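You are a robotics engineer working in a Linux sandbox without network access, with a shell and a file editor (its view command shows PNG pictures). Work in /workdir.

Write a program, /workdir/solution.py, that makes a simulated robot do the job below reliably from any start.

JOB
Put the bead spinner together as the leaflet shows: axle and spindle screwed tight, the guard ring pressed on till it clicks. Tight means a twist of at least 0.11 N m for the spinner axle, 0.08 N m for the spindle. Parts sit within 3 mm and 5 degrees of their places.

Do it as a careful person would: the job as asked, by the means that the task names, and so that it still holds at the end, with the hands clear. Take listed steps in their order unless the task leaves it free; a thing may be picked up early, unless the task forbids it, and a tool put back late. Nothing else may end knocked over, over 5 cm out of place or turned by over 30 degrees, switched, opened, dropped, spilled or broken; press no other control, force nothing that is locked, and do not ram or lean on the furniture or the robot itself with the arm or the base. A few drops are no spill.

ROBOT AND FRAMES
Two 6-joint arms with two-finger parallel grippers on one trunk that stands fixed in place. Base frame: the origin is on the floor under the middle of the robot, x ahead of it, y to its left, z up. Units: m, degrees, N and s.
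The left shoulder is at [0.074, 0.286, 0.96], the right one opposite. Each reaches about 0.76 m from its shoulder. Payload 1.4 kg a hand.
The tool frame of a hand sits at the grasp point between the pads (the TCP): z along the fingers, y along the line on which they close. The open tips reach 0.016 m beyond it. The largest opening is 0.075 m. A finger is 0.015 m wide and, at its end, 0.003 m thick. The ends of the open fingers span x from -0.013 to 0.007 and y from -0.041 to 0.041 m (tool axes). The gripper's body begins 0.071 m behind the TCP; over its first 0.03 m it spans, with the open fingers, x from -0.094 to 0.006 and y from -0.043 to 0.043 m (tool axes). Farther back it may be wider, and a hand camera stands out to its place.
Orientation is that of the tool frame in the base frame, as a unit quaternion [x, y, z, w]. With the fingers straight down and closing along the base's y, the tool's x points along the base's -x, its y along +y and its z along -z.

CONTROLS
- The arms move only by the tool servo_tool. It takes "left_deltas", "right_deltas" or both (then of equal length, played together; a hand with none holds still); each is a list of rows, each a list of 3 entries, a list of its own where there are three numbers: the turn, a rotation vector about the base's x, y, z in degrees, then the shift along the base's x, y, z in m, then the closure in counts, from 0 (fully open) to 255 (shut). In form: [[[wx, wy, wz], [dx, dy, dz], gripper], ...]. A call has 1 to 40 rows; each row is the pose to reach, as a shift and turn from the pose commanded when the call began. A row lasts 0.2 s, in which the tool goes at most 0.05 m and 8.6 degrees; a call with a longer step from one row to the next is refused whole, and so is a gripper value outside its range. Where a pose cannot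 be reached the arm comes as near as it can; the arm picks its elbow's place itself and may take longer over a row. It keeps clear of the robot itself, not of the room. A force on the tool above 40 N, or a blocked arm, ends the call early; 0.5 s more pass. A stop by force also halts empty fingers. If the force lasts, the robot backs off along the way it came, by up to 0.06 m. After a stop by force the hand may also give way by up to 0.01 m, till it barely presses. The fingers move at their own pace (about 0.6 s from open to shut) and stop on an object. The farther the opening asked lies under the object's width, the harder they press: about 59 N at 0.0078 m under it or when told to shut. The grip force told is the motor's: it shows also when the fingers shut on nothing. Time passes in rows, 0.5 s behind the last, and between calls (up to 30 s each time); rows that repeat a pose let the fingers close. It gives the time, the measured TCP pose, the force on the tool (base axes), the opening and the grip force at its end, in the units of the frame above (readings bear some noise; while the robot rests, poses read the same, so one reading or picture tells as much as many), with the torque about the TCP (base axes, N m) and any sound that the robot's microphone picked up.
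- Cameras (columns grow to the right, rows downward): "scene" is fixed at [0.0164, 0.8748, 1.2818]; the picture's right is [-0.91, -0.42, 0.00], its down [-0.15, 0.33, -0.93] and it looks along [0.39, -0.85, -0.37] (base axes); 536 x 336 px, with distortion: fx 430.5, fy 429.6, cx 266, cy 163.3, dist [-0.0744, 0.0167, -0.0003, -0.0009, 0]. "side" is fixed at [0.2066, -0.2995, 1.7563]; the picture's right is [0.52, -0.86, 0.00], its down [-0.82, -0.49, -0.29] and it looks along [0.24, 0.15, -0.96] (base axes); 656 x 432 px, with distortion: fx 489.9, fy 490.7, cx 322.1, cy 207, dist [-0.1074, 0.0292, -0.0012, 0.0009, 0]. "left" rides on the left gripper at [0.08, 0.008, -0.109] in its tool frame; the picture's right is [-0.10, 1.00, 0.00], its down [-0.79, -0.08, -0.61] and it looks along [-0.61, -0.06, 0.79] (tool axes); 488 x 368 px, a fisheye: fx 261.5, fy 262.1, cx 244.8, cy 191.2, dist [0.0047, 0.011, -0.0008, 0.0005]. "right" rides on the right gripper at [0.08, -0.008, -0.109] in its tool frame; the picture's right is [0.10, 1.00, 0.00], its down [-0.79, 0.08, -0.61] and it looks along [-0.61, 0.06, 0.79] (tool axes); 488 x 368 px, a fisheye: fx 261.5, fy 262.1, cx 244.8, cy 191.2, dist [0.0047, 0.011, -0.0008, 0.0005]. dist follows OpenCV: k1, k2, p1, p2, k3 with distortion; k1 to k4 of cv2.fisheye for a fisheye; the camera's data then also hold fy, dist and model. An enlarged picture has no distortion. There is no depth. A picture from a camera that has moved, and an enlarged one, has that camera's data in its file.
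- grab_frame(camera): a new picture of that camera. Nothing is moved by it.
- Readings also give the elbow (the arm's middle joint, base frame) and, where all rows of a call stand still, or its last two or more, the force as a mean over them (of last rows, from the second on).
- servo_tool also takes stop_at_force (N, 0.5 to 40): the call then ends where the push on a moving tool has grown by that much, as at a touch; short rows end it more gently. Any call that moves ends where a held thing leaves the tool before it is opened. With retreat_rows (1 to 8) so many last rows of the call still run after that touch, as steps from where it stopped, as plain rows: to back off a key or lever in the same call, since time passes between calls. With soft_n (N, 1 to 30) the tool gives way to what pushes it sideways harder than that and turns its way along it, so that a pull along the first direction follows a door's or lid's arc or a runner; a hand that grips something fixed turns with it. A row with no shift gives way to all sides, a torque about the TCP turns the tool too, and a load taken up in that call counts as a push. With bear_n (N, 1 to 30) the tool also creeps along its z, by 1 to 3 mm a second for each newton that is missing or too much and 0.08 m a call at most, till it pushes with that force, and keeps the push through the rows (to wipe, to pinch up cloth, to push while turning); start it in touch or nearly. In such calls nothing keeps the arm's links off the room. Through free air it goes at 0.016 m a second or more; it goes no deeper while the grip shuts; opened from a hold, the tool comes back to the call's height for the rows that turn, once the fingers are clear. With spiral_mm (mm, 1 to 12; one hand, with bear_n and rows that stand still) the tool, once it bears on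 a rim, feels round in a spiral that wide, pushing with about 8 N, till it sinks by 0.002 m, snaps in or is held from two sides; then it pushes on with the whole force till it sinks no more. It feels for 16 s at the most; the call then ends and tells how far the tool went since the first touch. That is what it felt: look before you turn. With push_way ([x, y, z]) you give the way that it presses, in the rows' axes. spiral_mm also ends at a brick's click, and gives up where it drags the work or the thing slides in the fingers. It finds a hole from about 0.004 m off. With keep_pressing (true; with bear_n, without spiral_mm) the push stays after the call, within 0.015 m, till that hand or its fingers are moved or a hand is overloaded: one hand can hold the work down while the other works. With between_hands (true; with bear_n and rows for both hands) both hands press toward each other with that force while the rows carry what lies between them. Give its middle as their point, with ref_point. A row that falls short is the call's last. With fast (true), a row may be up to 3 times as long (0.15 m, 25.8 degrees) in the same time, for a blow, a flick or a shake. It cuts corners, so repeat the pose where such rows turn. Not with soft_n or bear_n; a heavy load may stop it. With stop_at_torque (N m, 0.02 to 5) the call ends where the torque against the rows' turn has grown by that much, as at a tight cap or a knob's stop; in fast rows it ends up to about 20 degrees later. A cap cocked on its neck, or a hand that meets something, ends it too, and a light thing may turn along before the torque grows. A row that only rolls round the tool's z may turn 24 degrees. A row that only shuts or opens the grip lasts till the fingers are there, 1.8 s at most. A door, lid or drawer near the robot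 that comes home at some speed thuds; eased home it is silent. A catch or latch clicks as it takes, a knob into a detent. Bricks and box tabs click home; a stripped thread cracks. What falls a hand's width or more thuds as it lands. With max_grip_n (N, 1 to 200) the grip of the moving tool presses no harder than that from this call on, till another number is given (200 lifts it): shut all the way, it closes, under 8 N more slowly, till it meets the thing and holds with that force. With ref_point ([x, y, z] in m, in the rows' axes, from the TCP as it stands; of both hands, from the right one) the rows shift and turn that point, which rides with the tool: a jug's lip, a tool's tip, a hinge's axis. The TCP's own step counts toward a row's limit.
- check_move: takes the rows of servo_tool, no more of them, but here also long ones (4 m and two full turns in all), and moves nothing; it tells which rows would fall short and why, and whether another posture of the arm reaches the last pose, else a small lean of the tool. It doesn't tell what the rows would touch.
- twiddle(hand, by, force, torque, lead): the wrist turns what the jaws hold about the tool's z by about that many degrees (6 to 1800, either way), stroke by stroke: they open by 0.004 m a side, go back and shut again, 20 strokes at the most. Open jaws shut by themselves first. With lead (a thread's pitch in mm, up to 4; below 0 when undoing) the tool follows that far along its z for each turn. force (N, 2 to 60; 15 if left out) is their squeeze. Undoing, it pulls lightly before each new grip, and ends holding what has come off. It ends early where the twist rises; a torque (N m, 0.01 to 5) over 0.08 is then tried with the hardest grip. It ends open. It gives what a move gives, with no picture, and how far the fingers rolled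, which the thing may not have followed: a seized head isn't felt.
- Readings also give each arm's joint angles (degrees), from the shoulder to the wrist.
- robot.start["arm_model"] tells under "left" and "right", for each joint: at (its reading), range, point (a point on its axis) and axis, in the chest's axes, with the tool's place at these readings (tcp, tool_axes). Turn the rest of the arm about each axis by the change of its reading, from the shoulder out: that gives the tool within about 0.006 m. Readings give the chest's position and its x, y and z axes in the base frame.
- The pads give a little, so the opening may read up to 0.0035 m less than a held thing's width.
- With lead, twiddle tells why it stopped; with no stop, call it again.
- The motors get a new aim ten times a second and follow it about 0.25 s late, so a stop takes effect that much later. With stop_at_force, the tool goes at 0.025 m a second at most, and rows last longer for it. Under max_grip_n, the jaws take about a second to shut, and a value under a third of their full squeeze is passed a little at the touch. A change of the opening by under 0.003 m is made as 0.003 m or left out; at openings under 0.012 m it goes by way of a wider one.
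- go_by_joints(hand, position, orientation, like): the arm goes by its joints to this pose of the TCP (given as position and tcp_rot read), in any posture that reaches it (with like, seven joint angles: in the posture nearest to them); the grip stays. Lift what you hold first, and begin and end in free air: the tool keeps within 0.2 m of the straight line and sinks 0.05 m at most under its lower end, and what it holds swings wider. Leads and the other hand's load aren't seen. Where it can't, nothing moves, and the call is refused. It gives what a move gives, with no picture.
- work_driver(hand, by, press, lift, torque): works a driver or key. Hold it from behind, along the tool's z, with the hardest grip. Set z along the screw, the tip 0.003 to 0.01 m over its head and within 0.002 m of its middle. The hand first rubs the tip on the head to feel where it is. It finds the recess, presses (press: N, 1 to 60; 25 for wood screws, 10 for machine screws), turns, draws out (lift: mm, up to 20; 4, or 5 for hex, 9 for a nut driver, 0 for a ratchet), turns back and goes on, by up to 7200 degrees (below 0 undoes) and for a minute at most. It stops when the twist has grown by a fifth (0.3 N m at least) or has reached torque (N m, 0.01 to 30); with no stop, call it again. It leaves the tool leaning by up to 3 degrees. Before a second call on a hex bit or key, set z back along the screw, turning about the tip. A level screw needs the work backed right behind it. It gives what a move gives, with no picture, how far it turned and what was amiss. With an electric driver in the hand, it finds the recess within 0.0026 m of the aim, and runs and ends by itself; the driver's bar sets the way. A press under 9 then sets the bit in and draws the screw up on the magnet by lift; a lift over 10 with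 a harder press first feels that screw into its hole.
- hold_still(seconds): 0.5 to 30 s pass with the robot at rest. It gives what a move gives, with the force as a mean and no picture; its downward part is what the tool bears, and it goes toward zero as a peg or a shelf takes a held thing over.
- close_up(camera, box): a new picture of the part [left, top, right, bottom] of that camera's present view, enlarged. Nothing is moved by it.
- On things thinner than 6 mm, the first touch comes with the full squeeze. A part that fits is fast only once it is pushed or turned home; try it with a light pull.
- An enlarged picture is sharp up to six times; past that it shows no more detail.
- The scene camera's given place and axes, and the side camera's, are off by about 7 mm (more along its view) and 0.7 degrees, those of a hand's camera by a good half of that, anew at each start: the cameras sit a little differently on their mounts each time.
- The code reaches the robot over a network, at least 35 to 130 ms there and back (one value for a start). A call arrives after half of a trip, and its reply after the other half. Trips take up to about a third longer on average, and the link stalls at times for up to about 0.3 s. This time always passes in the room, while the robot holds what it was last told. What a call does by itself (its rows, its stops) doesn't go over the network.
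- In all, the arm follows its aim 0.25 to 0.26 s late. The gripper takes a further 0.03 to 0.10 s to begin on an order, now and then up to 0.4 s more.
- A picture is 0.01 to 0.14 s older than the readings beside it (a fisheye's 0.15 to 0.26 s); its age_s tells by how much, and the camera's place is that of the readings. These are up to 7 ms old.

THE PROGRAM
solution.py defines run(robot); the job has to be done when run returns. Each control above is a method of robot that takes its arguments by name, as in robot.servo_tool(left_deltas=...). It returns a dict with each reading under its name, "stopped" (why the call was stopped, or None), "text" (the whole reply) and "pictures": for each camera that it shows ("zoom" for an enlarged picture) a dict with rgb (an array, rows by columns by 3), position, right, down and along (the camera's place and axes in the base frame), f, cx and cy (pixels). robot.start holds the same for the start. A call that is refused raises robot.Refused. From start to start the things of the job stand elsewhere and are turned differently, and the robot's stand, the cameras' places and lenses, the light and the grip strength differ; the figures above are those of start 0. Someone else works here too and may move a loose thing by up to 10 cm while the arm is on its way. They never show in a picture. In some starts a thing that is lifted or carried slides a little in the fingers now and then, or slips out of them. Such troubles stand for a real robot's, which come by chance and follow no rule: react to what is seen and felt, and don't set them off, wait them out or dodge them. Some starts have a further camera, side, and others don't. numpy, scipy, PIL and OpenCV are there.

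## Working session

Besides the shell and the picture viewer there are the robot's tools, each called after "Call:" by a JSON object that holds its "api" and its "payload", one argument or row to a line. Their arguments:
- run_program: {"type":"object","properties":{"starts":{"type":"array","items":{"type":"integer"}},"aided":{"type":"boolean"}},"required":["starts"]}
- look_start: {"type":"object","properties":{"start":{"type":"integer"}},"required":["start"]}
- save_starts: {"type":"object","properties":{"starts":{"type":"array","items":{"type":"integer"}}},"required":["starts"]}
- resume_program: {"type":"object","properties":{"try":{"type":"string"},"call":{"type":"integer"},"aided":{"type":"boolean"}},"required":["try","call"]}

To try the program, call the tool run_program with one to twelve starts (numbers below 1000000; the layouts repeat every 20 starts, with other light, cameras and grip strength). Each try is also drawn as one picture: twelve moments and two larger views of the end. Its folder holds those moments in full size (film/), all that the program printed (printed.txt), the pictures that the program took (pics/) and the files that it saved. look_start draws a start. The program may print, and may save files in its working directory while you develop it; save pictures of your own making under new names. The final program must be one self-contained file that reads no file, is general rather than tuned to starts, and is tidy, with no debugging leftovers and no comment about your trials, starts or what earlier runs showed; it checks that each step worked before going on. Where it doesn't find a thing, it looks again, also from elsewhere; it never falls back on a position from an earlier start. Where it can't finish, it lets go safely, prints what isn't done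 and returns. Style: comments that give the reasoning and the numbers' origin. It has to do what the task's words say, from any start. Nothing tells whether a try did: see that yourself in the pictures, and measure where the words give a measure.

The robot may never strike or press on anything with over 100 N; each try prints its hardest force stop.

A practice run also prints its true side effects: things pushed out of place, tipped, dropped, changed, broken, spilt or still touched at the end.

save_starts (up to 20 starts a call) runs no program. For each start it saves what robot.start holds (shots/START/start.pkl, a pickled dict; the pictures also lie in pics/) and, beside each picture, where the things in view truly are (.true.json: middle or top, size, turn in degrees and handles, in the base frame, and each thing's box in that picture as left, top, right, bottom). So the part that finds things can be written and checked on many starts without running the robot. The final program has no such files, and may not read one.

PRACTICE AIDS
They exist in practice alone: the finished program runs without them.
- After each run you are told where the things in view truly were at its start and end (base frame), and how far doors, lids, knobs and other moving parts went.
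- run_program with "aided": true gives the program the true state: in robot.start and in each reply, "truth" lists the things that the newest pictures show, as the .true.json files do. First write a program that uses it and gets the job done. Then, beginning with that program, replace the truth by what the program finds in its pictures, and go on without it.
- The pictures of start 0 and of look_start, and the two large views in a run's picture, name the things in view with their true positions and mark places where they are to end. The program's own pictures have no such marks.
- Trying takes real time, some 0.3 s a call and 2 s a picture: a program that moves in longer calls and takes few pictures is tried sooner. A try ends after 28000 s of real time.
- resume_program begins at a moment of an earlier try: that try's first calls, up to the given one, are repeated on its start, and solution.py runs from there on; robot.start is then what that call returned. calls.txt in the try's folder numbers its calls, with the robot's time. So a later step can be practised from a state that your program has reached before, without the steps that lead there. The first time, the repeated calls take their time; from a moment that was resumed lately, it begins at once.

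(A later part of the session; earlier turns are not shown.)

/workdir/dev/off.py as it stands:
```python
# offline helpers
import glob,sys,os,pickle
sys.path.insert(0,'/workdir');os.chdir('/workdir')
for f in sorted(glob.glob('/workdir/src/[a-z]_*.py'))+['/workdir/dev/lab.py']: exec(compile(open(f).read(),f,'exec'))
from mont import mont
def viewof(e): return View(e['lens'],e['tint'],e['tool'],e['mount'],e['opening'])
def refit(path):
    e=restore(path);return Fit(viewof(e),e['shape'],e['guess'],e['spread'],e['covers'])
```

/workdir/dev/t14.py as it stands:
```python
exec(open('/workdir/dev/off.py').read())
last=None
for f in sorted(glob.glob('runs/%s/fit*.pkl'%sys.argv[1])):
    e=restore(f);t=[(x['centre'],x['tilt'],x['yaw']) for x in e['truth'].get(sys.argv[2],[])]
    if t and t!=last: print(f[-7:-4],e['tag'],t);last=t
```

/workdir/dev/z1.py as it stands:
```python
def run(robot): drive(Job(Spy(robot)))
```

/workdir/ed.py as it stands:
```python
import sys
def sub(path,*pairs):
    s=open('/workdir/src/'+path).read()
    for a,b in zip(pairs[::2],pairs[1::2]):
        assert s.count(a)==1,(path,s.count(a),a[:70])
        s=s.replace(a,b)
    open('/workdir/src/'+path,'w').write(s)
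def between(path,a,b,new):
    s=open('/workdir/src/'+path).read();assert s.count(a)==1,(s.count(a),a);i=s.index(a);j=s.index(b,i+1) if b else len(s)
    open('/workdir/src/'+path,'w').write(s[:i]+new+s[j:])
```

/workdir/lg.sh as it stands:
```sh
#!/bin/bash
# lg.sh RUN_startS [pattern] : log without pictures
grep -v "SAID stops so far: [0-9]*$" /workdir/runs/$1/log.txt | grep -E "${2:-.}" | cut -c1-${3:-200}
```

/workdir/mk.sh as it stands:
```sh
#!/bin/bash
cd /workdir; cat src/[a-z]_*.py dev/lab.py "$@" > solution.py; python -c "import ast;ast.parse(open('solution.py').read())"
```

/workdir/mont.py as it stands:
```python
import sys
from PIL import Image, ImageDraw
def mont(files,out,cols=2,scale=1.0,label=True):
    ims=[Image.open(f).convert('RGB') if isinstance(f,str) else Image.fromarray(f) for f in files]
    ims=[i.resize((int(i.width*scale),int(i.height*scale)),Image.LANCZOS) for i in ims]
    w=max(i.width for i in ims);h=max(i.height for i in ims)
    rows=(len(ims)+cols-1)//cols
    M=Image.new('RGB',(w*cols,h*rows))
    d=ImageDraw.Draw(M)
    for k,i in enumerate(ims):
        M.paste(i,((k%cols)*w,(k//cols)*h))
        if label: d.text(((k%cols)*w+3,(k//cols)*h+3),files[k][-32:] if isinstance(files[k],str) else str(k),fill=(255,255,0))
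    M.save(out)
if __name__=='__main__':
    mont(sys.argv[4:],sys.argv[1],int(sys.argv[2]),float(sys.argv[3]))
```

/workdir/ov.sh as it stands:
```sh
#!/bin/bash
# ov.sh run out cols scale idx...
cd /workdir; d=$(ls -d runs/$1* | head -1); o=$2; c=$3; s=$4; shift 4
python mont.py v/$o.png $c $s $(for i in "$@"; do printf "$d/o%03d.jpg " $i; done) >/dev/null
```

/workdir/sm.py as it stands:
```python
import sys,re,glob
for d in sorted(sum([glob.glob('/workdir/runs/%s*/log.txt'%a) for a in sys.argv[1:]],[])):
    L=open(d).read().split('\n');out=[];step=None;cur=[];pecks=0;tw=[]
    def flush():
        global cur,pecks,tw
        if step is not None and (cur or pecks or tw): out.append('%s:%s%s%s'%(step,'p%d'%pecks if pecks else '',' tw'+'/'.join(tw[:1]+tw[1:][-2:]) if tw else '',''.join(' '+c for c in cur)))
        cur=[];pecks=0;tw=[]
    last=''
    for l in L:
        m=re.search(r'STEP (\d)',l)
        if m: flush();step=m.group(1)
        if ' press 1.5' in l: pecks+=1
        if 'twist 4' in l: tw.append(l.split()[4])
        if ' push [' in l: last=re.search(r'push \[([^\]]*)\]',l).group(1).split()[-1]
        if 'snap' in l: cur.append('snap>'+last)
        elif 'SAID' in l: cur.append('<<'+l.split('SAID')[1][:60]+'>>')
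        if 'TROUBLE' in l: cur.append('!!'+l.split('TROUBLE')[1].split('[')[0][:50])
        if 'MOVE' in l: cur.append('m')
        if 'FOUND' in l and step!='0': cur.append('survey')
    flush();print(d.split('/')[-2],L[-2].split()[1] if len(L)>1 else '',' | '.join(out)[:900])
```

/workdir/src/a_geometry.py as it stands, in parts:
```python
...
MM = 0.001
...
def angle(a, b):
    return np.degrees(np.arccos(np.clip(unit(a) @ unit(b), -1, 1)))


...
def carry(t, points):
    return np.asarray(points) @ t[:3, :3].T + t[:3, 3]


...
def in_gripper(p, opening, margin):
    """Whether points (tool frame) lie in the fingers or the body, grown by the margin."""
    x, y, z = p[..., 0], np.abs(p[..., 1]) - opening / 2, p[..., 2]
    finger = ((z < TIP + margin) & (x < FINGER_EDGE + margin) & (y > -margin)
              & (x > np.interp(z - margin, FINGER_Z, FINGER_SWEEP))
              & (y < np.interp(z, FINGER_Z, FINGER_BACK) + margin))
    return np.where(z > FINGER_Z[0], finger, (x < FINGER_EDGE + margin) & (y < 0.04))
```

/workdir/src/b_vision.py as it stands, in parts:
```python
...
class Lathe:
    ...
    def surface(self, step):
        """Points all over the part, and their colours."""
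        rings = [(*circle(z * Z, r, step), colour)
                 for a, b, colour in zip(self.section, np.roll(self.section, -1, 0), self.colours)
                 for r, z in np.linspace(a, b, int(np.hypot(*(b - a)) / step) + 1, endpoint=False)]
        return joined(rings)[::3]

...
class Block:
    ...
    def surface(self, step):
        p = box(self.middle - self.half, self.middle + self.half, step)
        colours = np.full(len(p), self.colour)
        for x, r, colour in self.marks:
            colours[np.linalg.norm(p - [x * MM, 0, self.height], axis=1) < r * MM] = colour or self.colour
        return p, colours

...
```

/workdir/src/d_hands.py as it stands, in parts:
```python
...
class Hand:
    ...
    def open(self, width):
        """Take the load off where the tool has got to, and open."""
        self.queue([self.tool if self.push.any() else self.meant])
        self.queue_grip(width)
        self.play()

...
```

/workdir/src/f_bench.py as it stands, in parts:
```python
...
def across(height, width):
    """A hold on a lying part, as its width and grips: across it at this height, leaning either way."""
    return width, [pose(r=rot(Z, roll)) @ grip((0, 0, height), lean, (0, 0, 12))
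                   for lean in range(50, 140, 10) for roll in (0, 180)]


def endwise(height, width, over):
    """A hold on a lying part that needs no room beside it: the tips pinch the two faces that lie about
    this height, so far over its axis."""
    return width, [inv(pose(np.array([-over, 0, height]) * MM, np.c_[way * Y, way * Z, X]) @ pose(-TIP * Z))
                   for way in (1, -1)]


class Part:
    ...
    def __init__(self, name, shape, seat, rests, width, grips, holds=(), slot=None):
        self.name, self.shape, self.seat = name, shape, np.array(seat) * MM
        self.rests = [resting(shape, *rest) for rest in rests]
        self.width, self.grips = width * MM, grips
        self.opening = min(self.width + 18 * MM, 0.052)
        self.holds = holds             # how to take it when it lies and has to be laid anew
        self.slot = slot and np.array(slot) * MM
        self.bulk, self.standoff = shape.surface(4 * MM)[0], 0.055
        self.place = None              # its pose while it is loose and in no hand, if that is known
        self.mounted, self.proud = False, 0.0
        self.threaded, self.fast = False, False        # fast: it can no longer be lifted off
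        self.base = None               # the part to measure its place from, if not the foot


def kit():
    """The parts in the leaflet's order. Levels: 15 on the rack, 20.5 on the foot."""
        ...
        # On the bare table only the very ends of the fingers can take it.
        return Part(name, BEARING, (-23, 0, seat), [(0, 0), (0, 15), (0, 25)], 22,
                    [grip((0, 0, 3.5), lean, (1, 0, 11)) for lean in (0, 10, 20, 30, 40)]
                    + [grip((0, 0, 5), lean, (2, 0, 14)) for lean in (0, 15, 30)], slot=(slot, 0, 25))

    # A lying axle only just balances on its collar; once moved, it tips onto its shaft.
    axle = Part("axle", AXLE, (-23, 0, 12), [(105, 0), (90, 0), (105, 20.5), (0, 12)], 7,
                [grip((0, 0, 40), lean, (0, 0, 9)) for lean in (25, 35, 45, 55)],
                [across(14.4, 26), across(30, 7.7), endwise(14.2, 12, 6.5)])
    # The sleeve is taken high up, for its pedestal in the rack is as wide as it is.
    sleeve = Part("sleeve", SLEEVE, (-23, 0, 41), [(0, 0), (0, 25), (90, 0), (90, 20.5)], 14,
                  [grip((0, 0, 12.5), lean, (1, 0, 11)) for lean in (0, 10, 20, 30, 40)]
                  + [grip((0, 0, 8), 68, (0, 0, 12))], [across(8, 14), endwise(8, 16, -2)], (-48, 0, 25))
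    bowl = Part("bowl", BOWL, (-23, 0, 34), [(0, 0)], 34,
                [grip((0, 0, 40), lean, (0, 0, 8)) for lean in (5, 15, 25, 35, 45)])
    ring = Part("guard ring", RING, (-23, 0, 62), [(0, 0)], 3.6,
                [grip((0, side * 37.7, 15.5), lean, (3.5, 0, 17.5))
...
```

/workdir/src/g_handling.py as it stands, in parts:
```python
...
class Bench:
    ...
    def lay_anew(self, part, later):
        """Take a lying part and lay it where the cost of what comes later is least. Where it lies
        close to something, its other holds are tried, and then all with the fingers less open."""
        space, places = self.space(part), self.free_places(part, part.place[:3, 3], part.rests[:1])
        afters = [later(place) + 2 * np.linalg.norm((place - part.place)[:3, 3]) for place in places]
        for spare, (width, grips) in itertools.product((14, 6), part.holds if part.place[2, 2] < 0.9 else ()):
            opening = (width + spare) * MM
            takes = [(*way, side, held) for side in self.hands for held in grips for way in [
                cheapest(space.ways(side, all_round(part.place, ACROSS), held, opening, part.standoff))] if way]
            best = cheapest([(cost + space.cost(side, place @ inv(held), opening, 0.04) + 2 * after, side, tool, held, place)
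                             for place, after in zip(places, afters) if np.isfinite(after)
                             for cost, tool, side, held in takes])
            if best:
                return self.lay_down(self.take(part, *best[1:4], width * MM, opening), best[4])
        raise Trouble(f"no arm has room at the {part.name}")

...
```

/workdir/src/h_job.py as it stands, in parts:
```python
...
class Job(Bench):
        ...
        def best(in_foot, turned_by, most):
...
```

View /workdir/v/a.png

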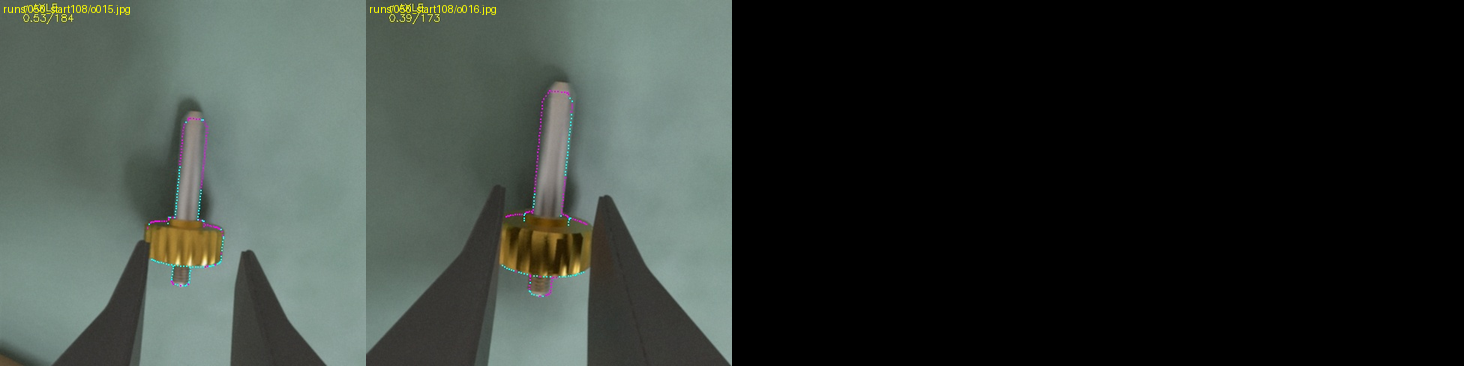

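```bash
cd /workdir && cat > /tmp/e1.py <<'EOF'
exec(open('/workdir/ed.py').read())
sub('f_bench.py',
'''        self.holds = holds             # how to take it when it lies and has to be laid anew
''','',
'''        self.place = None              # its pose''','''        # How to take it when it lies and has to be laid anew, with the fingers clear of the rest of it.
        self.holds = [(across * MM, [held for held in some if not in_gripper(
            carry(held, shape.surface(1.5 * MM)[0]), (across + 5) * MM, 1 * MM).any()]) for across, some in holds]
        self.place = None              # its pose''',
'across(30, 7.7), endwise(14.2, 12, 6.5)','across(32, 7.7), endwise(14.2, 12, 7.1)')
sub('f_bench.py','(across * MM, [held','(wide * MM, [held','(across + 5) * MM, 1 * MM).any()]) for across, some','(wide + 5) * MM, 1 * MM).any()]) for wide, some')
sub('g_handling.py','opening = (width + spare) * MM','opening = width + spare * MM','*best[1:4], width * MM, opening)','*best[1:4], width, opening)')
EOF
python /tmp/e1.py; cat > /tmp/t.py <<'EOF'
exec(open('/workdir/dev/off.py').read())
for p in kit():
    for w,g in p.holds: print(p.name,w,[(int(round(angle(h[:3,2],-Z))),int(np.sign(h[0,2]))) for h in g])
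    print('  grips hit',[bool(in_gripper(carry(h,p.shape.surface(1.5*MM)[0]),p.width+5*MM,1*MM).any()) for h in p.grips])
EOF
python /tmp/t.py
```

```text
axle 0.026000000000000002 [(50, -1), (50, 1), (60, -1), (60, 1), (70, -1), (70, 1), (80, -1), (80, 1), (90, -1), (90, 1), (100, -1), (100, 1), (110, -1), (110, 1), (120, -1), (120, 1), (130, -1), (130, 1)]
axle 0.0077 [(50, -1), (50, 1), (60, -1), (60, 1), (70, -1), (80, -1), (90, -1), (100, -1)]
axle 0.012 [(90, 0), (90, 0)]
  grips hit [False, False, False, False]
  grips hit [False, False, False, False, False, False, False, False]
sleeve 0.014 [(50, -1), (50, 1), (60, -1), (60, 1), (70, -1), (70, 1), (80, -1), (80, 1), (90, -1), (90, 1), (100, -1), (100, 1), (110, -1), (110, 1), (120, -1), (120, 1), (130, -1), (130, 1)]
sleeve 0.016 [(90, 0), (90, 0)]
  grips hit [False, False, False, False, False, False]
  grips hit [False, False, False, False, False, False, False, False]
  grips hit [False, False, False, False, False]
  grips hit [True, True, False, True, True, True, True, False, True, True]
spindle 0.013300000000000001 [(50, -1), (50, 1), (60, -1), (60, 1), (70, -1), (70, 1), (80, -1), (80, 1), (90, -1), (90, 1), (100, -1), (100, 1), (110, -1), (120, -1), (130, -1)]
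spindle 0.024 [(50, -1), (50, 1), (60, -1), (60, 1), (70, -1), (70, 1), (80, -1), (80, 1), (90, -1), (90, 1), (100, -1), (100, 1), (110, -1), (110, 1), (120, -1), (120, 1), (130, -1), (130, 1)]
spindle 0.012400000000000001 [(50, -1), (50, 1), (60, -1), (60, 1), (70, -1), (70, 1), (80, -1), (80, 1), (90, -1), (90, 1), (100, -1), (100, 1), (110, -1), (110, 1), (120, -1), (130, -1)]
  grips hit [False, False, False]
needle 0.012 [(50, -1), (50, 1), (60, -1), (60, 1), (70, -1), (70, 1), (80, -1), (80, 1), (90, -1), (90, 1), (100, -1), (100, 1), (110, -1), (110, 1), (120, -1), (120, 1), (130, -1), (130, 1)]
  grips hit [False, False, False, False, False]
```

```bash
cd /workdir && ./mk.sh dev/z1.py
```

```text
(no output)
```

Call:
{"api": "run_program", "payload": {
  "starts": [9,13,14,15,16,18],
  "aided": true
}}

```text
start 9: the program ran to its end; ended at 1241 s after 646 calls; force stops 0; side effects: none; picture: runs/051_start9/film.png
truly, at the start (base frame, m): spinner foot middle [0.49, 0.054, 0.75], turned -90.0 degrees; ball bearing middle [0.462, -0.08, 0.768], turned 90.0 degrees; ball bearing middle [0.378, -0.08, 0.768], turned 90.0 degrees; spacer sleeve middle [0.42, -0.08, 0.773], turned 90.0 degrees; spinner bowl middle [0.508, 0.263, 0.77], turned 80.0 degrees; beading needle middle [0.549, -0.082, 0.796], turned 110.0 degrees; spinner axle middle [0.404, -0.172, 0.753], turned -36.0 degrees; guard ring middle [0.365, 0.217, 0.752], turned -173.0 degrees; spindle middle [0.381, -0.004, 0.75], turned -123.0 degrees; peg block middle [0.468, -0.08, 0.755], turned -90.0 degrees; brake cheek middle [0.408, -0.315, 0.774], turned -93.0 degrees; plain cheek middle [0.478, -0.315, 0.771], turned -86.0 degrees; coil bridge middle [0.553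, -0.275, 0.779], turned 3.0 degrees; brake cheek middle [0.408, -0.395, 0.774], turned -87.0 degrees; leaflet middle [0.696, 0.101, 0.873], turned -92.0 degrees; plain cheek middle [0.478, -0.395, 0.771], turned -94.0 degrees
truly, at the end (base frame, m): spinner foot middle [0.489, 0.06, 0.75], turned -92.0 degrees; ball bearing middle [0.49, 0.083, 0.8], turned -24.0 degrees; ball bearing middle [0.49, 0.083, 0.778], turned 25.0 degrees; spacer sleeve middle [0.491, 0.083, 0.789], turned 24.0 degrees; spinner bowl middle [0.49, 0.083, 0.803], turned -87.0 degrees; beading needle middle [0.494, -0.003, 0.797], turned -90.0 degrees; spinner axle middle [0.49, 0.083, 0.779], turned -84.0 degrees; guard ring middle [0.49, 0.083, 0.814], turned 103.0 degrees; spindle middle [0.49, 0.083, 0.858], turned 65.0 degrees; brake cheek middle [0.408, -0.395, 0.774], turned -87.0 degrees; brake cheek middle [0.408, -0.315, 0.774], turned -93.0 degrees; seed bead dish middle [0.383, -0.52, 0.753], turned 90.0 degrees; plain cheek middle [0.478, -0.395, 0.771], turned -94.0 degrees; plain cheek middle [0.478, -0.315, 0.771], turned -86.0 degrees; coil bridge middle [0.553, -0.385, 0.779], turned -3.0 degrees; warp spool middle [0.383, -0.72, 0.758], turned 90.0 degrees

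start 13: the program ran to its end; ended at 1344 s after 671 calls; force stops 0; side effects: none; picture: runs/051_start13/film.png
truly, at the start (base frame, m): spinner foot middle [0.513, -0.073, 0.75], turned -90.0 degrees; ball bearing middle [0.439, -0.205, 0.768], turned 84.0 degrees; ball bearing middle [0.356, -0.197, 0.768], turned 84.0 degrees; spacer sleeve middle [0.398, -0.201, 0.773], turned 84.0 degrees; spinner bowl middle [0.519, 0.103, 0.77], turned 96.0 degrees; beading needle middle [0.526, -0.217, 0.796], turned 104.0 degrees; spinner axle middle [0.481, -0.29, 0.753], turned -160.0 degrees; guard ring middle [0.387, 0.066, 0.752], turned 90.0 degrees; spindle middle [0.381, -0.051, 0.75], turned -176.0 degrees; peg block middle [0.445, -0.206, 0.755], turned -96.0 degrees; brake cheek middle [0.408, -0.465, 0.774], turned -93.0 degrees; plain cheek middle [0.478, -0.465, 0.771], turned -86.0 degrees; coil bridge middle [0.553, -0.425, 0.779], turned 3.0 degrees; brake cheek middle [0.408, -0.545, 0.774], turned -87.0 degrees; leaflet middle [0.692, -0.091, 0.873], turned -90.0 degrees; plain cheek middle [0.478, -0.545, 0.771], turned -94.0 degrees
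truly, at the end (base frame, m): spinner foot middle [0.496, -0.067, 0.75], turned -93.0 degrees; ball bearing middle [0.497, -0.044, 0.8], turned 143.0 degrees; ball bearing middle [0.497, -0.044, 0.778], turned -119.0 degrees; spacer sleeve middle [0.497, -0.044, 0.789], turned -121.0 degrees; spinner bowl middle [0.497, -0.044, 0.803], turned 88.0 degrees; beading needle middle [0.499, -0.13, 0.797], turned -92.0 degrees; spinner axle middle [0.497, -0.044, 0.779], turned -126.0 degrees; guard ring middle [0.497, -0.044, 0.814], turned 58.0 degrees; spindle middle [0.497, -0.044, 0.858], turned -172.0 degrees; brake cheek middle [0.408, -0.465, 0.774], turned -93.0 degrees; brake cheek middle [0.408, -0.545, 0.774], turned -87.0 degrees; plain cheek middle [0.478, -0.465, 0.771], turned -86.0 degrees; plain cheek middle [0.478, -0.545, 0.771], turned -94.0 degrees; seed bead dish middle [0.383, -0.67, 0.753], turned 90.0 degrees; peg block middle [0.446, -0.206, 0.755], turned -97.0 degrees; coil bridge middle [0.553, -0.425, 0.779], turned 3.0 degrees
Trouble: the fingers missed the axle
Trouble: stopped in row 2 (right hand): the held thing left the tool; the commanded pose is now the measured one
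Trouble: the fingers missed the spindle
Trouble: the needle does not sit as it should

start 14: the program ran to its end; ended at 873 s after 386 calls; force stops 0; side effects: none; picture: runs/051_start14/film.png
truly, at the start (base frame, m): spinner foot middle [0.514, -0.091, 0.75], turned -92.0 degrees; ball bearing middle [0.456, -0.277, 0.768], turned 86.0 degrees; ball bearing middle [0.372, -0.272, 0.768], turned 86.0 degrees; spacer sleeve middle [0.414, -0.274, 0.773], turned 86.0 degrees; spinner bowl middle [0.525, 0.126, 0.77], turned 86.0 degrees; beading needle middle [0.543, -0.285, 0.796], turned 106.0 degrees; spinner axle middle [0.364, -0.023, 0.753], turned 105.0 degrees; guard ring middle [0.385, 0.099, 0.752], turned -104.0 degrees; spindle middle [0.393, -0.138, 0.75], turned -78.0 degrees; peg block middle [0.462, -0.278, 0.755], turned -94.0 degrees; brake cheek middle [0.408, -0.465, 0.774], turned -93.0 degrees; plain cheek middle [0.478, -0.465, 0.771], turned -86.0 degrees; coil bridge middle [0.553, -0.425, 0.779], turned 3.0 degrees; brake cheek middle [0.408, -0.545, 0.774], turned -87.0 degrees; plain cheek middle [0.478, -0.545, 0.771], turned -94.0 degrees; leaflet middle [0.692, -0.077, 0.873], turned -89.0 degrees
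truly, at the end (base frame, m): spinner foot middle [0.509, -0.087, 0.75], turned -93.0 degrees; ball bearing middle [0.51, -0.064, 0.8], turned 131.0 degrees; ball bearing middle [0.51, -0.064, 0.778], turned 134.0 degrees; spacer sleeve middle [0.51, -0.064, 0.789], turned 77.0 degrees; spinner bowl middle [0.531, -0.084, 0.812], turned 95.0 degrees; beading needle middle [0.543, -0.285, 0.796], turned 106.0 degrees; spinner axle middle [0.51, -0.064, 0.779], turned -152.0 degrees; guard ring middle [0.385, 0.099, 0.752], turned -104.0 degrees; spindle middle [0.358, -0.076, 0.75], turned 43.0 degrees; brake cheek middle [0.408, -0.465, 0.774], turned -93.0 degrees; brake cheek middle [0.408, -0.545, 0.774], turned -87.0 degrees; plain cheek middle [0.478, -0.465, 0.771], turned -86.0 degrees; plain cheek middle [0.478, -0.545, 0.771], turned -94.0 degrees; peg block middle [0.462, -0.278, 0.755], turned -94.0 degrees; seed bead dish middle [0.383, -0.67, 0.753], turned 90.0 degrees; coil bridge middle [0.553, -0.425, 0.779], turned 3.0 degrees
Trouble: the left arm cannot reach there
Trouble: the bowl is not where it should be
Trouble: the bowl is not where it should be
Trouble: stopped in row 2 (right hand): the arm was blocked (hand on something outside); the commanded pose is now the measured one
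Trouble: the bowl is not where it should be
Trouble: the bowl is not where it should be
Trouble: the bowl is not where it should be
FAILED set the bowl on

start 15: the program ran to its end; ended at 1178 s after 576 calls; force stops 0; side effects: none; picture: runs/051_start15/film.png
truly, at the start (base frame, m): spinner foot middle [0.556, -0.039, 0.75], turned -87.0 degrees; ball bearing middle [0.49, -0.178, 0.768], turned 85.0 degrees; ball bearing middle [0.407, -0.17, 0.768], turned 85.0 degrees; spacer sleeve middle [0.448, -0.174, 0.773], turned 85.0 degrees; spinner bowl middle [0.562, 0.131, 0.77], turned 91.0 degrees; beading needle middle [0.577, -0.188, 0.796], turned 105.0 degrees; spinner axle middle [0.411, -0.084, 0.753], turned 62.0 degrees; guard ring middle [0.418, 0.151, 0.752], turned 127.0 degrees; spindle middle [0.411, 0.015, 0.75], turned 110.0 degrees; peg block middle [0.496, -0.178, 0.755], turned -95.0 degrees; brake cheek middle [0.458, -0.415, 0.774], turned -93.0 degrees; plain cheek middle [0.528, -0.415, 0.771], turned -86.0 degrees; brake cheek middle [0.458, -0.495, 0.774], turned -87.0 degrees; coil bridge middle [0.603, -0.375, 0.779], turned 3.0 degrees; plain cheek middle [0.528, -0.495, 0.771], turned -94.0 degrees; coil bridge middle [0.603, -0.485, 0.779], turned -3.0 degrees
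truly, at the end (base frame, m): spinner foot middle [0.552, -0.037, 0.75], turned -88.0 degrees; ball bearing middle [0.551, -0.014, 0.8], turned 164.0 degrees; ball bearing middle [0.551, -0.014, 0.778], turned -5.0 degrees; spacer sleeve middle [0.551, -0.014, 0.789], turned 83.0 degrees; spinner bowl middle [0.551, -0.013, 0.803], turned 87.0 degrees; beading needle middle [0.562, -0.099, 0.797], turned -87.0 degrees; spinner axle middle [0.551, -0.014, 0.779], turned -137.0 degrees; guard ring middle [0.551, -0.013, 0.814], turned 124.0 degrees; spindle middle [0.551, -0.013, 0.858], turned 133.0 degrees; brake cheek middle [0.458, -0.415, 0.774], turned -93.0 degrees; brake cheek middle [0.458, -0.495, 0.774], turned -87.0 degrees; plain cheek middle [0.528, -0.415, 0.771], turned -86.0 degrees; seed bead dish middle [0.433, -0.62, 0.753], turned 90.0 degrees; plain cheek middle [0.528, -0.495, 0.771], turned -94.0 degrees; peg block middle [0.5, -0.18, 0.755], turned -95.0 degrees; coil bridge middle [0.603, -0.375, 0.779], turned 3.0 degrees

start 16: the program ran to its end; ended at 1302 s after 600 calls; force stops 0; side effects: none; picture: runs/051_start16/film.png
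truly, at the start (base frame, m): spinner foot middle [0.419, 0.041, 0.75], turned -90.0 degrees; ball bearing middle [0.367, -0.168, 0.768], turned 76.0 degrees; ball bearing middle [0.286, -0.148, 0.768], turned 76.0 degrees; spacer sleeve middle [0.327, -0.158, 0.773], turned 76.0 degrees; spinner bowl middle [0.42, 0.214, 0.77], turned 91.0 degrees; beading needle middle [0.452, -0.191, 0.796], turned 96.0 degrees; spinner axle middle [0.256, -0.023, 0.753], turned -172.0 degrees; guard ring middle [0.262, 0.081, 0.752], turned 101.0 degrees; spindle middle [0.304, 0.217, 0.75], turned -172.0 degrees; peg block middle [0.373, -0.169, 0.755], turned -104.0 degrees; leaflet middle [0.599, 0.064, 0.873], turned -91.0 degrees; brake cheek middle [0.308, -0.365, 0.774], turned -93.0 degrees; coil bridge middle [0.453, -0.325, 0.779], turned 3.0 degrees; plain cheek middle [0.378, -0.365, 0.771], turned -86.0 degrees; brake cheek middle [0.308, -0.445, 0.774], turned -87.0 degrees; plain cheek middle [0.378, -0.445, 0.771], turned -94.0 degrees
truly, at the end (base frame, m): spinner foot middle [0.416, 0.048, 0.75], turned -91.0 degrees; ball bearing middle [0.416, 0.071, 0.8], turned -42.0 degrees; ball bearing middle [0.416, 0.071, 0.778], turned 48.0 degrees; spacer sleeve middle [0.416, 0.071, 0.789], turned 48.0 degrees; spinner bowl middle [0.416, 0.071, 0.803], turned -111.0 degrees; beading needle middle [0.421, -0.015, 0.797], turned -90.0 degrees; guard ring middle [0.416, 0.071, 0.814], turned 43.0 degrees; spindle middle [0.416, 0.071, 0.858], turned -33.0 degrees; brake cheek middle [0.308, -0.445, 0.774], turned -87.0 degrees; brake cheek middle [0.308, -0.365, 0.774], turned -93.0 degrees; plain cheek middle [0.378, -0.445, 0.771], turned -94.0 degrees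; plain cheek middle [0.378, -0.365, 0.771], turned -86.0 degrees; seed bead dish middle [0.283, -0.57, 0.753], turned 90.0 degrees; coil bridge middle [0.453, -0.435, 0.779], turned -3.0 degrees; coil bridge middle [0.453, -0.325, 0.779], turned 3.0 degrees; peg block middle [0.371, -0.17, 0.755], turned -104.0 degrees

start 18: the program ran to its end; ended at 1222 s after 576 calls; force stops 0; side effects: none; picture: runs/051_start18/film.png
truly, at the start (base frame, m): spinner foot middle [0.476, 0.051, 0.75], turned -90.0 degrees; ball bearing middle [0.397, -0.133, 0.768], turned 82.0 degrees; ball bearing middle [0.314, -0.121, 0.768], turned 82.0 degrees; spacer sleeve middle [0.355, -0.127, 0.773], turned 82.0 degrees; spinner bowl middle [0.468, 0.225, 0.77], turned 106.0 degrees; beading needle middle [0.483, -0.147, 0.796], turned 102.0 degrees; spinner axle middle [0.393, -0.224, 0.753], turned -44.0 degrees; guard ring middle [0.335, 0.122, 0.752], turned 178.0 degrees; spindle middle [0.353, 0.008, 0.75], turned 82.0 degrees; peg block middle [0.403, -0.133, 0.755], turned -98.0 degrees; brake cheek middle [0.358, -0.365, 0.774], turned -93.0 degrees; plain cheek middle [0.428, -0.365, 0.771], turned -86.0 degrees; coil bridge middle [0.503, -0.325, 0.779], turned 3.0 degrees; leaflet middle [0.649, 0.037, 0.873], turned -89.0 degrees; brake cheek middle [0.358, -0.445, 0.774], turned -87.0 degrees; plain cheek middle [0.428, -0.445, 0.771], turned -94.0 degrees
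truly, at the end (base frame, m): spinner foot middle [0.474, 0.058, 0.75], turned -94.0 degrees; ball bearing middle [0.476, 0.081, 0.8], turned 34.0 degrees; ball bearing middle [0.476, 0.081, 0.778], turned 124.0 degrees; spacer sleeve middle [0.476, 0.081, 0.789], turned 124.0 degrees; spinner bowl middle [0.476, 0.081, 0.803], turned -5.0 degrees; beading needle middle [0.477, -0.004, 0.797], turned -90.0 degrees; spinner axle middle [0.476, 0.081, 0.779], turned -168.0 degrees; guard ring middle [0.476, 0.081, 0.814], turned 137.0 degrees; spindle middle [0.476, 0.081, 0.858], turned 69.0 degrees; brake cheek middle [0.358, -0.445, 0.774], turned -87.0 degrees; brake cheek middle [0.358, -0.365, 0.774], turned -93.0 degrees; plain cheek middle [0.428, -0.445, 0.771], turned -94.0 degrees; plain cheek middle [0.428, -0.365, 0.771], turned -86.0 degrees; seed bead dish middle [0.333, -0.57, 0.753], turned 90.0 degrees; coil bridge middle [0.503, -0.435, 0.779], turned -3.0 degrees; coil bridge middle [0.503, -0.325, 0.779], turned 3.0 degrees
```

```bash
cd /workdir; python sm.py 051; ./lg.sh 051_start14 . 250 | sed -n '/STEP 6/,$p' | grep -v " sight " | head -70
```

```text
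051_start13 1338.2 1:p2 tw0.01/0.02/0.29 !! the fingers missed the axle  << stopped in row 2 (right hand): the held thing left the tool>> !! stopped in row 2 (right hand): the held thing lef | 2:p2 | 3:p2 | 4:p1 | 5: !! the fingers missed the spindle  survey | 6:p2 | 7:p1 snap>-14. | 8:p1 tw0.02/0.13/0.14 | 9:p5 m m !! the needle does not sit as it should  m
051_start14 867.2 0: !! the left arm cannot reach there  | 1:p2 tw0.02/0.18/0.29 | 2:p2 | 3:p2 | 4:p1 | 6:p2 !! the bowl is not where it should be  survey !! the bowl is not where it should be  survey << stopped in row 2 (right hand): the arm was blocked (hand on>> !! stopped in row 2 (right hand): the arm was blocke survey !! the bowl is not where it should be  survey !! the bowl is not where it should be  survey !! the bowl is not where it should be 
051_start15 1171.8 1:p5 tw0.03/0.34 | 2:p2 | 3:p2 | 4:p1 | 6:p2 | 7:p1 snap>-16. | 8:p1 tw0.02/0.13/0.14 | 9:p3 m m m
051_start16 1295.4 1:p2 tw0.02/0.2/0.39 | 2:p2 | 3:p2 | 4:p1 | 6:p2 | 7:p1 snap>-18. | 8:p3 tw0.0/0.1/0.12 | 9:p3 m m m
051_start18 1215.1 1:p3 tw-0.01/0.17/0.31 | 2:p4 | 3:p2 | 4:p1 | 6:p4 | 7:p1 snap>-16. | 8:p1 tw0.02/0.1/0.14 | 9:p2 m m m
051_start9 1233.8 1:p7 tw-0.0/0.18/0.21 | 2:p2 | 3:p2 | 4:p1 | 6:p2 | 7:p1 snap>-16. | 8:p6 tw0.02/0.12/0.14 | 9:p2 m m
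 257  519.3 STEP 6 set the bowl on
 262  532.7   o066 l BOWL 0.86/314 s2.2 [ 4.1  0.3 -4.4  0.1  1.5 -0. ]
 264  534.5   o067 l BOWL 0.82/322 s1.4 [-0.2  0.8 -0.6 -0.1  1.2 -0. ]
 268  539.7 AT bowl left hd -49 lean 45 room 63 miss [-1.4  0.8 -0.1]
 269  541.7 shut left 0.0331
 271  544.2   o068 l BOWL 0.87/294 s2.1 [-2.5 -0.2 -0.2  0.4  1.5  0.2]
 274  548.2   o070 l BOWL 0.86/301 s0.4 [ 0.  -0.1  0.2 -0.1 -0.3  0. ]
 276  549.8   o071 l Stack 0.71/326 s1.3 [ 0.9  0.2 -0.6 -0.1  0.5  0. ]
 281  558.0 press 1.5 short [ 1.  -1.4  3.9]
 282  561.0 press 1.5 short [ 12.  -10.5  23.8]
 286  565.1   o072 l BOWL 0.07/201 s1.1 [-4.7 -0.9  1.4 -0.1 -0.2  0. ]
 286  565.1 TROUBLE the bowl is not where it should be [('set_bowl', 1822), ('mount', 1713), ('leave', 1719), ('new', 2082), ('confirm', 1670), ('lose', 1491)]
 300  598.1 FOUND foot [506.1 -85.9] -92 rack [ 461.7 -277.6] bowl (501, -605, 769, 0, 0) d ring (380, 98, 752, 0, 0) pindle (355, -77, 749, 122, 96) needle (547, -279, 769, 0, 0)
 304  616.4   o079 r BOWL 0.15/324 s2.0 [ -1.8 -12.7   1.8   0.1  -0.6  -0. ]
 304  616.4 TROUBLE the bowl is not where it should be [('set_bowl', 1822), ('mount', 1706), ('holder_of', 1692), ('fetch', 1556), ('take', 1494), ('new', 2082), ('approach', 1481), ('lose', 1491)]
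 319  653.5 FOUND foot [505.8 -86. ] -92 rack [ 462.2 -278. ] bowl (651, -214, 769, 0, 0) d ring (379, 97, 752, 0, 0) pindle (351, -79, 749, 122, 96) needle (547, -281, 769, 0, 0)
 324  678.6 SAID stopped in row 2 (right hand): the arm was blocked (hand on something outside); the commanded pose is now the measured one
 324  678.6 TROUBLE stopped in row 2 (right hand): the arm was blocked (hand on something outside); the commanded pose is now the measured one [('set_bowl', 1822), ('mount', 1706), ('holder_of', 1692), ('fetch', 1556), ('take', 1494), ('new', 2082), 
 339  715.4 FOUND foot [504.7 -85.2] -92 rack [ 461.4 -277. ] bowl (512, -618, 769, 0, 0) d ring (384, 97, 752, 0, 0) pindle (354, -77, 749, 122, 96) needle (545, -280, 769, 0, 0)
 345  740.8   o091 r BOWL 0.15/313 s1.7 [-7.  -2.9 -2.1 -0.8  0.6 -0. ]
 345  740.8 TROUBLE the bowl is not where it should be [('set_bowl', 1822), ('mount', 1706), ('holder_of', 1692), ('fetch', 1556), ('take', 1494), ('new', 2082), ('approach', 1481), ('lose', 1491)]
 360  778.4 FOUND foot [505.7 -85.1] -92 rack [ 462.2 -277. ] bowl (497, -612, 769, 0, 0) d ring (379, 96, 752, 0, 0) pindle (355, -76, 749, 121, 96) needle (547, -278, 769, 0, 0)
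 365  805.6   o098 r BOWL 0.19/332 s1.4 [ 3.2 -4.1  2.9 -0.2 -0.6  0. ]
 365  805.6 TROUBLE the bowl is not where it should be [('set_bowl', 1822), ('mount', 1706), ('holder_of', 1692), ('fetch', 1556), ('take', 1494), ('new', 2082), ('approach', 1481), ('lose', 1491)]
 380  841.2 FOUND foot [507.  -85.5] -92 rack [ 463.1 -277.5] bowl (586, -16, 769, 0, 0) d ring (380, 100, 752, 0, 0) pindle (356, -76, 749, 122, 96) needle (548, -278, 769, 0, 0)
 384  865.0   o104 r BOWL 0.16/267 s2.4 [ 8.8 -8.5  3.8  0.6  0.8 -0. ]
 384  865.0 TROUBLE the bowl is not where it should be [('set_bowl', 1822), ('mount', 1706), ('holder_of', 1692), ('fetch', 1556), ('take', 1494), ('new', 2082), ('approach', 1481), ('lose', 1491)]
 385  867.2 DUMP end
```

```bash
cd /workdir && ./lg.sh 051_start13 . 200 | grep -B14 -A5 TROUBLE | grep -v " sight " | head -120
```

```text
 109  200.0   o028 r AXLE 0.72/194 s1.2 [ 0.6  0.9 -0.9 -0.   0.8  0. ]
 109  200.0 CONFIRMED axle T:r axle [0.512, -0.051] y-123 t0 z0.756 T:r foot [0.512, -0.074] y-91 t0 z0.74
 113  207.5   o029 r AXLE 0.70/172 s0.9 [-1.3  3.3 -2.   0.1  0.3  0. ]
 115  209.2   o030 r AXLE 0.71/211 s1.1 [-1.6  2.   0.7 -0.   0.3 -0. ]
 116  211.2 AT axle right hd 89 lean 20 room 33 miss [0.1 0.5 0. ]
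 137  369.1   o032 r AXLE 0.63/170 s0.7 [-0.6  0.2 -1.2 -0.1 -0.1  0. ]
 137  369.1 CONFIRMED axle T:r axle [0.506, -0.045] y-115 t0 z0.752 T:r foot [0.505, -0.068] y-94 t0 z0.74
 141  375.1   o033 r AXLE 0.63/137 s1.8 [-3.4  4.5 -4.4 -0.2 -0.2 -0. ]
 143  376.9   o034 r AXLE 0.65/164 s1.2 [ 0.1  1.5  0.8 -0.8 -0.4 -0. ]
 147  381.9 AT axle right hd 99 lean 10 room 24 miss [-1.4 -1.5 -1.6]
 151  386.1 twist 4 0.01 T:r axle [0.506, -0.045] y-115 t0 z0.752 T:r foot [0.505, -0.068] y-94 t0 z0.74
 152  387.6 shut right 0.0
 152  387.6 TROUBLE the fingers missed the axle [('screw_in_axle', 1802), ('tighten', 1754)]
 161  400.9   o035 r AXLE 0.58/139 s1.0 [ 3.3 -2.2 -1.7  0.2  0.4  0. ]
 165  404.5   o036 r AXLE 0.62/214 s1.0 [-1.  -0.3  1.   0.2  0.5 -0. ]
 168  408.5 AT axle right hd 29 lean 10 room 23 miss [-0.1  0.3 -0.2]
 172  412.7 twist 4 0.01 T:r axle [0.506, -0.048] y-111 t0 z0.752 T:r foot [0.505, -0.071] y-94 t0 z0.74
 173  414.1 shut right 0.0239
 174  415.6 twist 1 0.11 T:r axle [0.506, -0.046] y-111 t0 z0.752 T:r foot [0.504, -0.069] y-94 t0 z0.74
 175  416.6 twist 1 0.2 T:r axle [0.506, -0.046] y-115 t0 z0.752 T:r foot [0.504, -0.069] y-94 t0 z0.74
 178  419.8 twist 4 0.17 T:r axle [0.506, -0.046] y-115 t0 z0.752 T:r foot [0.504, -0.069] y-94 t0 z0.74
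 179  420.8 twist 1 0.18 T:r axle [0.506, -0.046] y-119 t0 z0.752 T:r foot [0.504, -0.069] y-94 t0 z0.74
 181  422.4 twist 1 0.2 T:r axle [0.506, -0.046] y-123 t0 z0.752 T:r foot [0.504, -0.069] y-94 t0 z0.74
 184  425.6 twist 4 0.19 T:r axle [0.506, -0.046] y-123 t0 z0.752 T:r foot [0.504, -0.069] y-94 t0 z0.74
 185  426.6 twist 1 0.27 T:r axle [0.506, -0.046] y-127 t0 z0.752 T:r foot [0.504, -0.069] y-94 t0 z0.74
 188  429.8 twist 4 0.24 T:r axle [0.506, -0.046] y-127 t0 z0.752 T:r foot [0.504, -0.069] y-94 t0 z0.74
 189  431.1 SAID stopped in row 2 (right hand): the held thing left the tool; the commanded pose is now the measured one
 189  431.1 TROUBLE stopped in row 2 (right hand): the held thing left the tool; the commanded pose is now the measured one [('screw_in_axle', 1802), ('tighten', 1756), ('new', 2082), ('press', 871), 
 196  443.7   o038 r AXLE 0.64/174 s1.5 [-10.    3.    0.2   0.    0.1   0. ]
 199  446.3   o039 r AXLE 0.65/212 s1.1 [-1.6  2.6  0.3 -0.2  0.2 -0. ]
 202  450.4 AT axle right hd 89 lean 20 room 37 miss [-0.1  0.   0.7]
 206  454.6 twist 4 0.02 T:r axle [0.5, -0.046] y-125 t0 z0.752 T:r foot [0.499, -0.069] y-92 t0 z0.74
 207  455.9 shut right 0.0243
--
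 294  565.7   o067 r Stack 0.65/337 s0.7 [ 0.8 -0.2  0.1  0.1  0.   0. ]
 295  565.7   o068 r BEARING 0.86/427 s0.1 [-0. -0.  0.  0.  0.  0.]
 298  568.6   o069 r Stack 0.64/334 s1.1 [ 0.4 -0.8 -0.5  0.2 -0.2 -0. ]
 303  574.6 press 1.5 short [-0.3  0.3 -3.5]
 307  578.2   o071 r BEARING 0.73/361 s0.4 [-0.2 -0.  -0.7  0.   0.2  0. ]
 307  578.2 CONFIRMED second bearing T:earing [0.497, -0.046] y121 t0 z0.797 T:earing [0.497, -0.046] y100 t0 z0.774 T:r foot [0.496, -0.069] y-93 t0 z0.74
 307  578.2 DUMP 5
 307  578.2 STEP 5 lay the spindle ready
 309  583.1 INSPECTED spindle [377.9 -51.4 749.9] -117 96 T:pindle [0.381, -0.051] y-176 t97 z0.731
 313  595.1   o072 r SPINDLE 0.95/167 s1.6 [-3.5  6.9 -3.2  0.6 -1.   0.4]
 315  596.7   o073 r SPINDLE 0.93/186 s0.5 [ 0.4  1.5 -0.1 -0.1 -0.1 -0. ]
 319  601.6 AT spindle right hd 62 lean 3 room 38 miss [-0.1 -0.7 -1.1]
 320  603.0 shut right 0.0213
 320  603.0 TROUBLE the fingers missed the spindle [('lay_spindle_ready', 1818), ('lay_ready', 1550), ('lay_anew', 1587), ('take', 1501)]
--
 590 1227.9 MOVE right lean 55 (33, True, np.float64(17.200530511121375))
 595 1238.2   o130 r NEEDLE 0.96/85 s1.3 [ 1.1 -4.7  2.5 -0.6  0.2 -0. ]
 598 1241.2   o131 r NEEDLE 0.93/117 s0.9 [-0.9 -0.9  0.2 -0.7  0.3 -0. ]
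 599 1243.2 AT needle right hd -29 lean 55 room 48 miss [ 0.8 -0.5 -1.4]
 600 1246.1 shut right 0.0106
 604 1255.0   o133 r NEEDLE 0.80/131 s1.5 [-0.1  2.  -1.9  2.2 -0.6 -0.1]
 608 1258.5   o134 r FOOT 0.81/203 s3.5 [-2.1  3.7  0.1 -0.2 -0.4  0.1]
 609 1258.5   o135 r NEEDLE 0.89/132 s0.7 [ 0.3 -0.6  0.3 -0.1 -0.4 -0. ]
 612 1261.1   o136 r FOOT 0.82/215 s1.0 [-0.3  0.9  0.3  0.1 -0.  -0. ]
 616 1266.3 press 1.5 short [0.8 0.9 0.3]
 617 1268.1 press 1.5 short [ 1.   0.6 -0.3]
 621 1272.7   o138 r NEEDLE 0.99/101 s1.9 [-1.2 -2.9  2.7  0.4 -0.3 -0. ]
 621 1272.7 TROUBLE the needle does not sit as it should [('stand_needle', 1941), ('mount', 1713), ('leave', 1719), ('new', 2082), ('confirm', 1676)]
 624 1278.7   o139 r NEEDLE 1.00/65 s1.0 [-2.4  3.8 -0.7 -0.2  0.9 -0. ]
 624 1278.7 hookview 354.0 14.5 2.1 hd 22
 626 1283.2   o140 r NEEDLE 1.00/63 s1.2 [-0.5 -0.6  2.3 -0.3  0.1 -0. ]
 626 1283.2 hookview 351.0 16.5 7.0 hd 72
 626 1283.2 HOOK 354.2 world -5.8 T:needle [0.499, -0.131] y-96 t0 z0.745 T:r foot [0.496, -0.067] y-93 t0 z0.74
```

```bash
cd /workdir && ./ov.sh 051_start14 a 4 0.8 68 70 71 72; ./ov.sh 051_start13 b 4 0.8 33 34 72 73; python mont.py v/c.png 1 1 v/a.png v/b.png > /dev/null;  awk '/^--- 276 /,/^--- 286 /' runs/051_start14/replies.txt | grep -E "^---|left_pos|left_tcp|left_wrist_f|left_joint|stopped|heard" | cut -c1-200; python dev/t14.py 051_start14 "spinner bowl"; awk '/^--- 143 /,/^--- 153 /' runs/051_start13/replies.txt | grep -E "^---|right_pos|right_wrist_f|right_gripper|stopped|heard" | cut -c1-200
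```

```text
--- 276 close_up {'camera': 'left', 'box': [166, 0, 267, 101]}
--- 277 servo_tool {'left_deltas': (9, array([-0.1, -0.2, -0. ]), array([  3.1,   0.3, -59.2]), 255)}
left_position: [0.5049, -0.0744, 0.8734]
left_tcp_rot: [0.326, 0.848, -0.136, 0.395]
left_wrist_force: [-0.7, -0.6, -0.6]
left_joint angles: [40.2, 41.3, 0.0, 84.8, 4.5, 90.1, -1.9]
--- 278 servo_tool {'left_deltas': (2, array([-0.1,  0. , -0.1]), array([ 0.8, -0.3,  0.6]), 255)}
left_position: [0.505, -0.0739, 0.8698]
left_tcp_rot: [0.326, 0.849, -0.136, 0.393]
left_wrist_force: [-1.1, 0.8, 0.1]
left_joint angles: [40.2, 41.7, 0.0, 84.7, 4.5, 90.0, -1.9]
--- 279 servo_tool {'left_deltas': (2, array([-0. ,  0. , -0.1]), array([ 0.5, -0.5,  1.2]), 255)}
left_position: [0.5054, -0.0752, 0.8714]
left_tcp_rot: [0.328, 0.848, -0.139, 0.393]
left_wrist_force: [-2.1, 0.6, -1.0]
left_joint angles: [40.2, 41.7, 0.0, 84.3, 4.8, 89.6, -2.0]
--- 280 servo_tool {'left_deltas': (2, array([0.1, 0. , 0.1]), array([ 0.2,  0.5, -0.1]), 255)}
left_position: [0.5052, -0.0754, 0.8713]
left_tcp_rot: [0.328, 0.848, -0.139, 0.393]
left_wrist_force: [-1.2, 1.3, -1.1]
left_joint angles: [40.2, 41.7, 0.0, 84.3, 4.8, 89.7, -1.9]
--- 281 servo_tool {'left_deltas': (8, array([1.9, 2.1, 0.1]), array([ -6.2,   6.1, -28.3]), 255)}
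left_position: [0.5067, -0.0757, 0.8628]
left_tcp_rot: [0.328, 0.847, -0.14, 0.394]
left_wrist_force: [1.1, -2.4, 1.1]
left_joint angles: [40.1, 42.6, 0.0, 84.9, 3.0, 89.6, -2.0]
--- 282 servo_tool {'left_deltas': (12, array([-0., -0.,  0.]), array([  0.1,  -0.1, -22.7]), 255)}
left_position: [0.5151, -0.0831, 0.8601]
left_tcp_rot: [0.324, 0.835, -0.149, 0.419]
left_wrist_force: [-1.7, 1.4, 5.6]
left_joint angles: [40.1, 43.9, 0.0, 85.7, -2.4, 89.4, -2.0]
--- 283 servo_tool {'left_deltas': (5, array([-4.3, -4.9, -0.3]), array([ 16. , -14. ,  41.8]), 78)}
left_position: [0.518, -0.0866, 0.8662]
left_tcp_rot: [0.322, 0.831, -0.151, 0.428]
left_wrist_force: [-0.6, -0.1, -0.5]
left_joint angles: [40.2, 43.7, 0.0, 85.3, -3.0, 89.6, -2.0]
--- 284 servo_tool {'left_deltas': (8, array([-0.8, -1.2,  0.2]), array([ 1.5, -2.6, 64.9]), 78)}
left_position: [0.5208, -0.0877, 0.924]
left_tcp_rot: [0.322, 0.828, -0.153, 0.434]
left_wrist_force: [0.1, -0.1, -0.8]
left_joint angles: [40.1, 39.4, 0.0, 79.5, 6.4, 89.6, -2.1]
--- 285 grab_frame {'camera': 'left'}
--- 286 close_up {'camera': 'left', 'box': [78, 0, 339, 260]}
000 l sight [([0.525, 0.126, 0.77], 0, 86.0)]
068 l BOWL [([0.52, 0.128, 0.798], 2, 87.0)]
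069 l sight [([0.506, -0.065, 0.9], 1, 94.0)]
071 l Stack [([0.507, -0.067, 0.9], 1, 94.0)]
072 l BOWL [([0.531, -0.084, 0.812], 62, 95.0)]
--- 143 close_up {'camera': 'right', 'box': [159, 76, 320, 237]}
--- 144 servo_tool {'right_deltas': (6, array([ 0.2, -0.1, -0. ]), array([  0.6,   3.3, -18. ]), 102)}
right_position: [0.5068, -0.022, 0.7848]
right_wrist_force: [0.2, -0.1, 0.5]
right_gripper_width: 0.0456
--- 145 servo_tool {'right_deltas': (2, array([-0.1,  0.5, -0. ]), array([-2.3, -1.9, -3.4]), 102)}
right_position: [0.5065, -0.0218, 0.7839]
right_wrist_force: [2.4, 0.8, 3.0]
right_gripper_width: 0.0456
--- 146 servo_tool {'right_deltas': (2, array([-0.2,  0.5, -0.1]), array([-1.4, -1.5, -1.3]), 102)}
right_position: [0.5062, -0.0229, 0.7836]
right_wrist_force: [-3.2, -2.4, 1.8]
right_gripper_width: 0.0456
--- 147 servo_tool {'right_deltas': (2, array([-0.3,  0.5,  0.1]), array([-1. , -0.7, -1.1]), 102)}
right_position: [0.5063, -0.0223, 0.7835]
right_wrist_force: [0.5, -0.1, 3.2]
right_gripper_width: 0.0452
--- 148 servo_tool {'right_deltas': (2, array([ 0.2,  0.2, -4.1]), array([ 0.1, -1.1, -0.5]), 102)}
right_position: [0.5062, -0.0244, 0.7834]
right_wrist_force: [-1.3, -1.3, 2.3]
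right_gripper_width: 0.0456
--- 149 hold_still {'seconds': 0.5}
right_position: [0.5063, -0.0244, 0.7834]
right_wrist_force: [-0.1, -0.4, 1.2]
right_gripper_width: 0.0452
--- 150 hold_still {'seconds': 0.5}
right_position: [0.5063, -0.0244, 0.7834]
right_wrist_force: [-1.1, -1.0, 1.4]
right_gripper_width: 0.0456
--- 151 hold_still {'seconds': 0.5}
right_position: [0.5063, -0.0244, 0.7834]
right_wrist_force: [-1.3, -0.9, 1.7]
right_gripper_width: 0.0456
--- 152 servo_tool {'right_deltas': (3, array([ 0.3, -0.1,  0.1]), array([0.2, 0.4, 3.1]), 255), 'max_grip_n': 60}
right_position: [0.5028, -0.0181, 0.7838]
right_wrist_force: [0.4, 1.2, 0.5]
right_gripper_width: 0.0
--- 153 servo_tool {'right_deltas': (4, array([ 0.1,  0.1, -0.1]), array([-0.7,  0.3, -1. ]), 204)}
```

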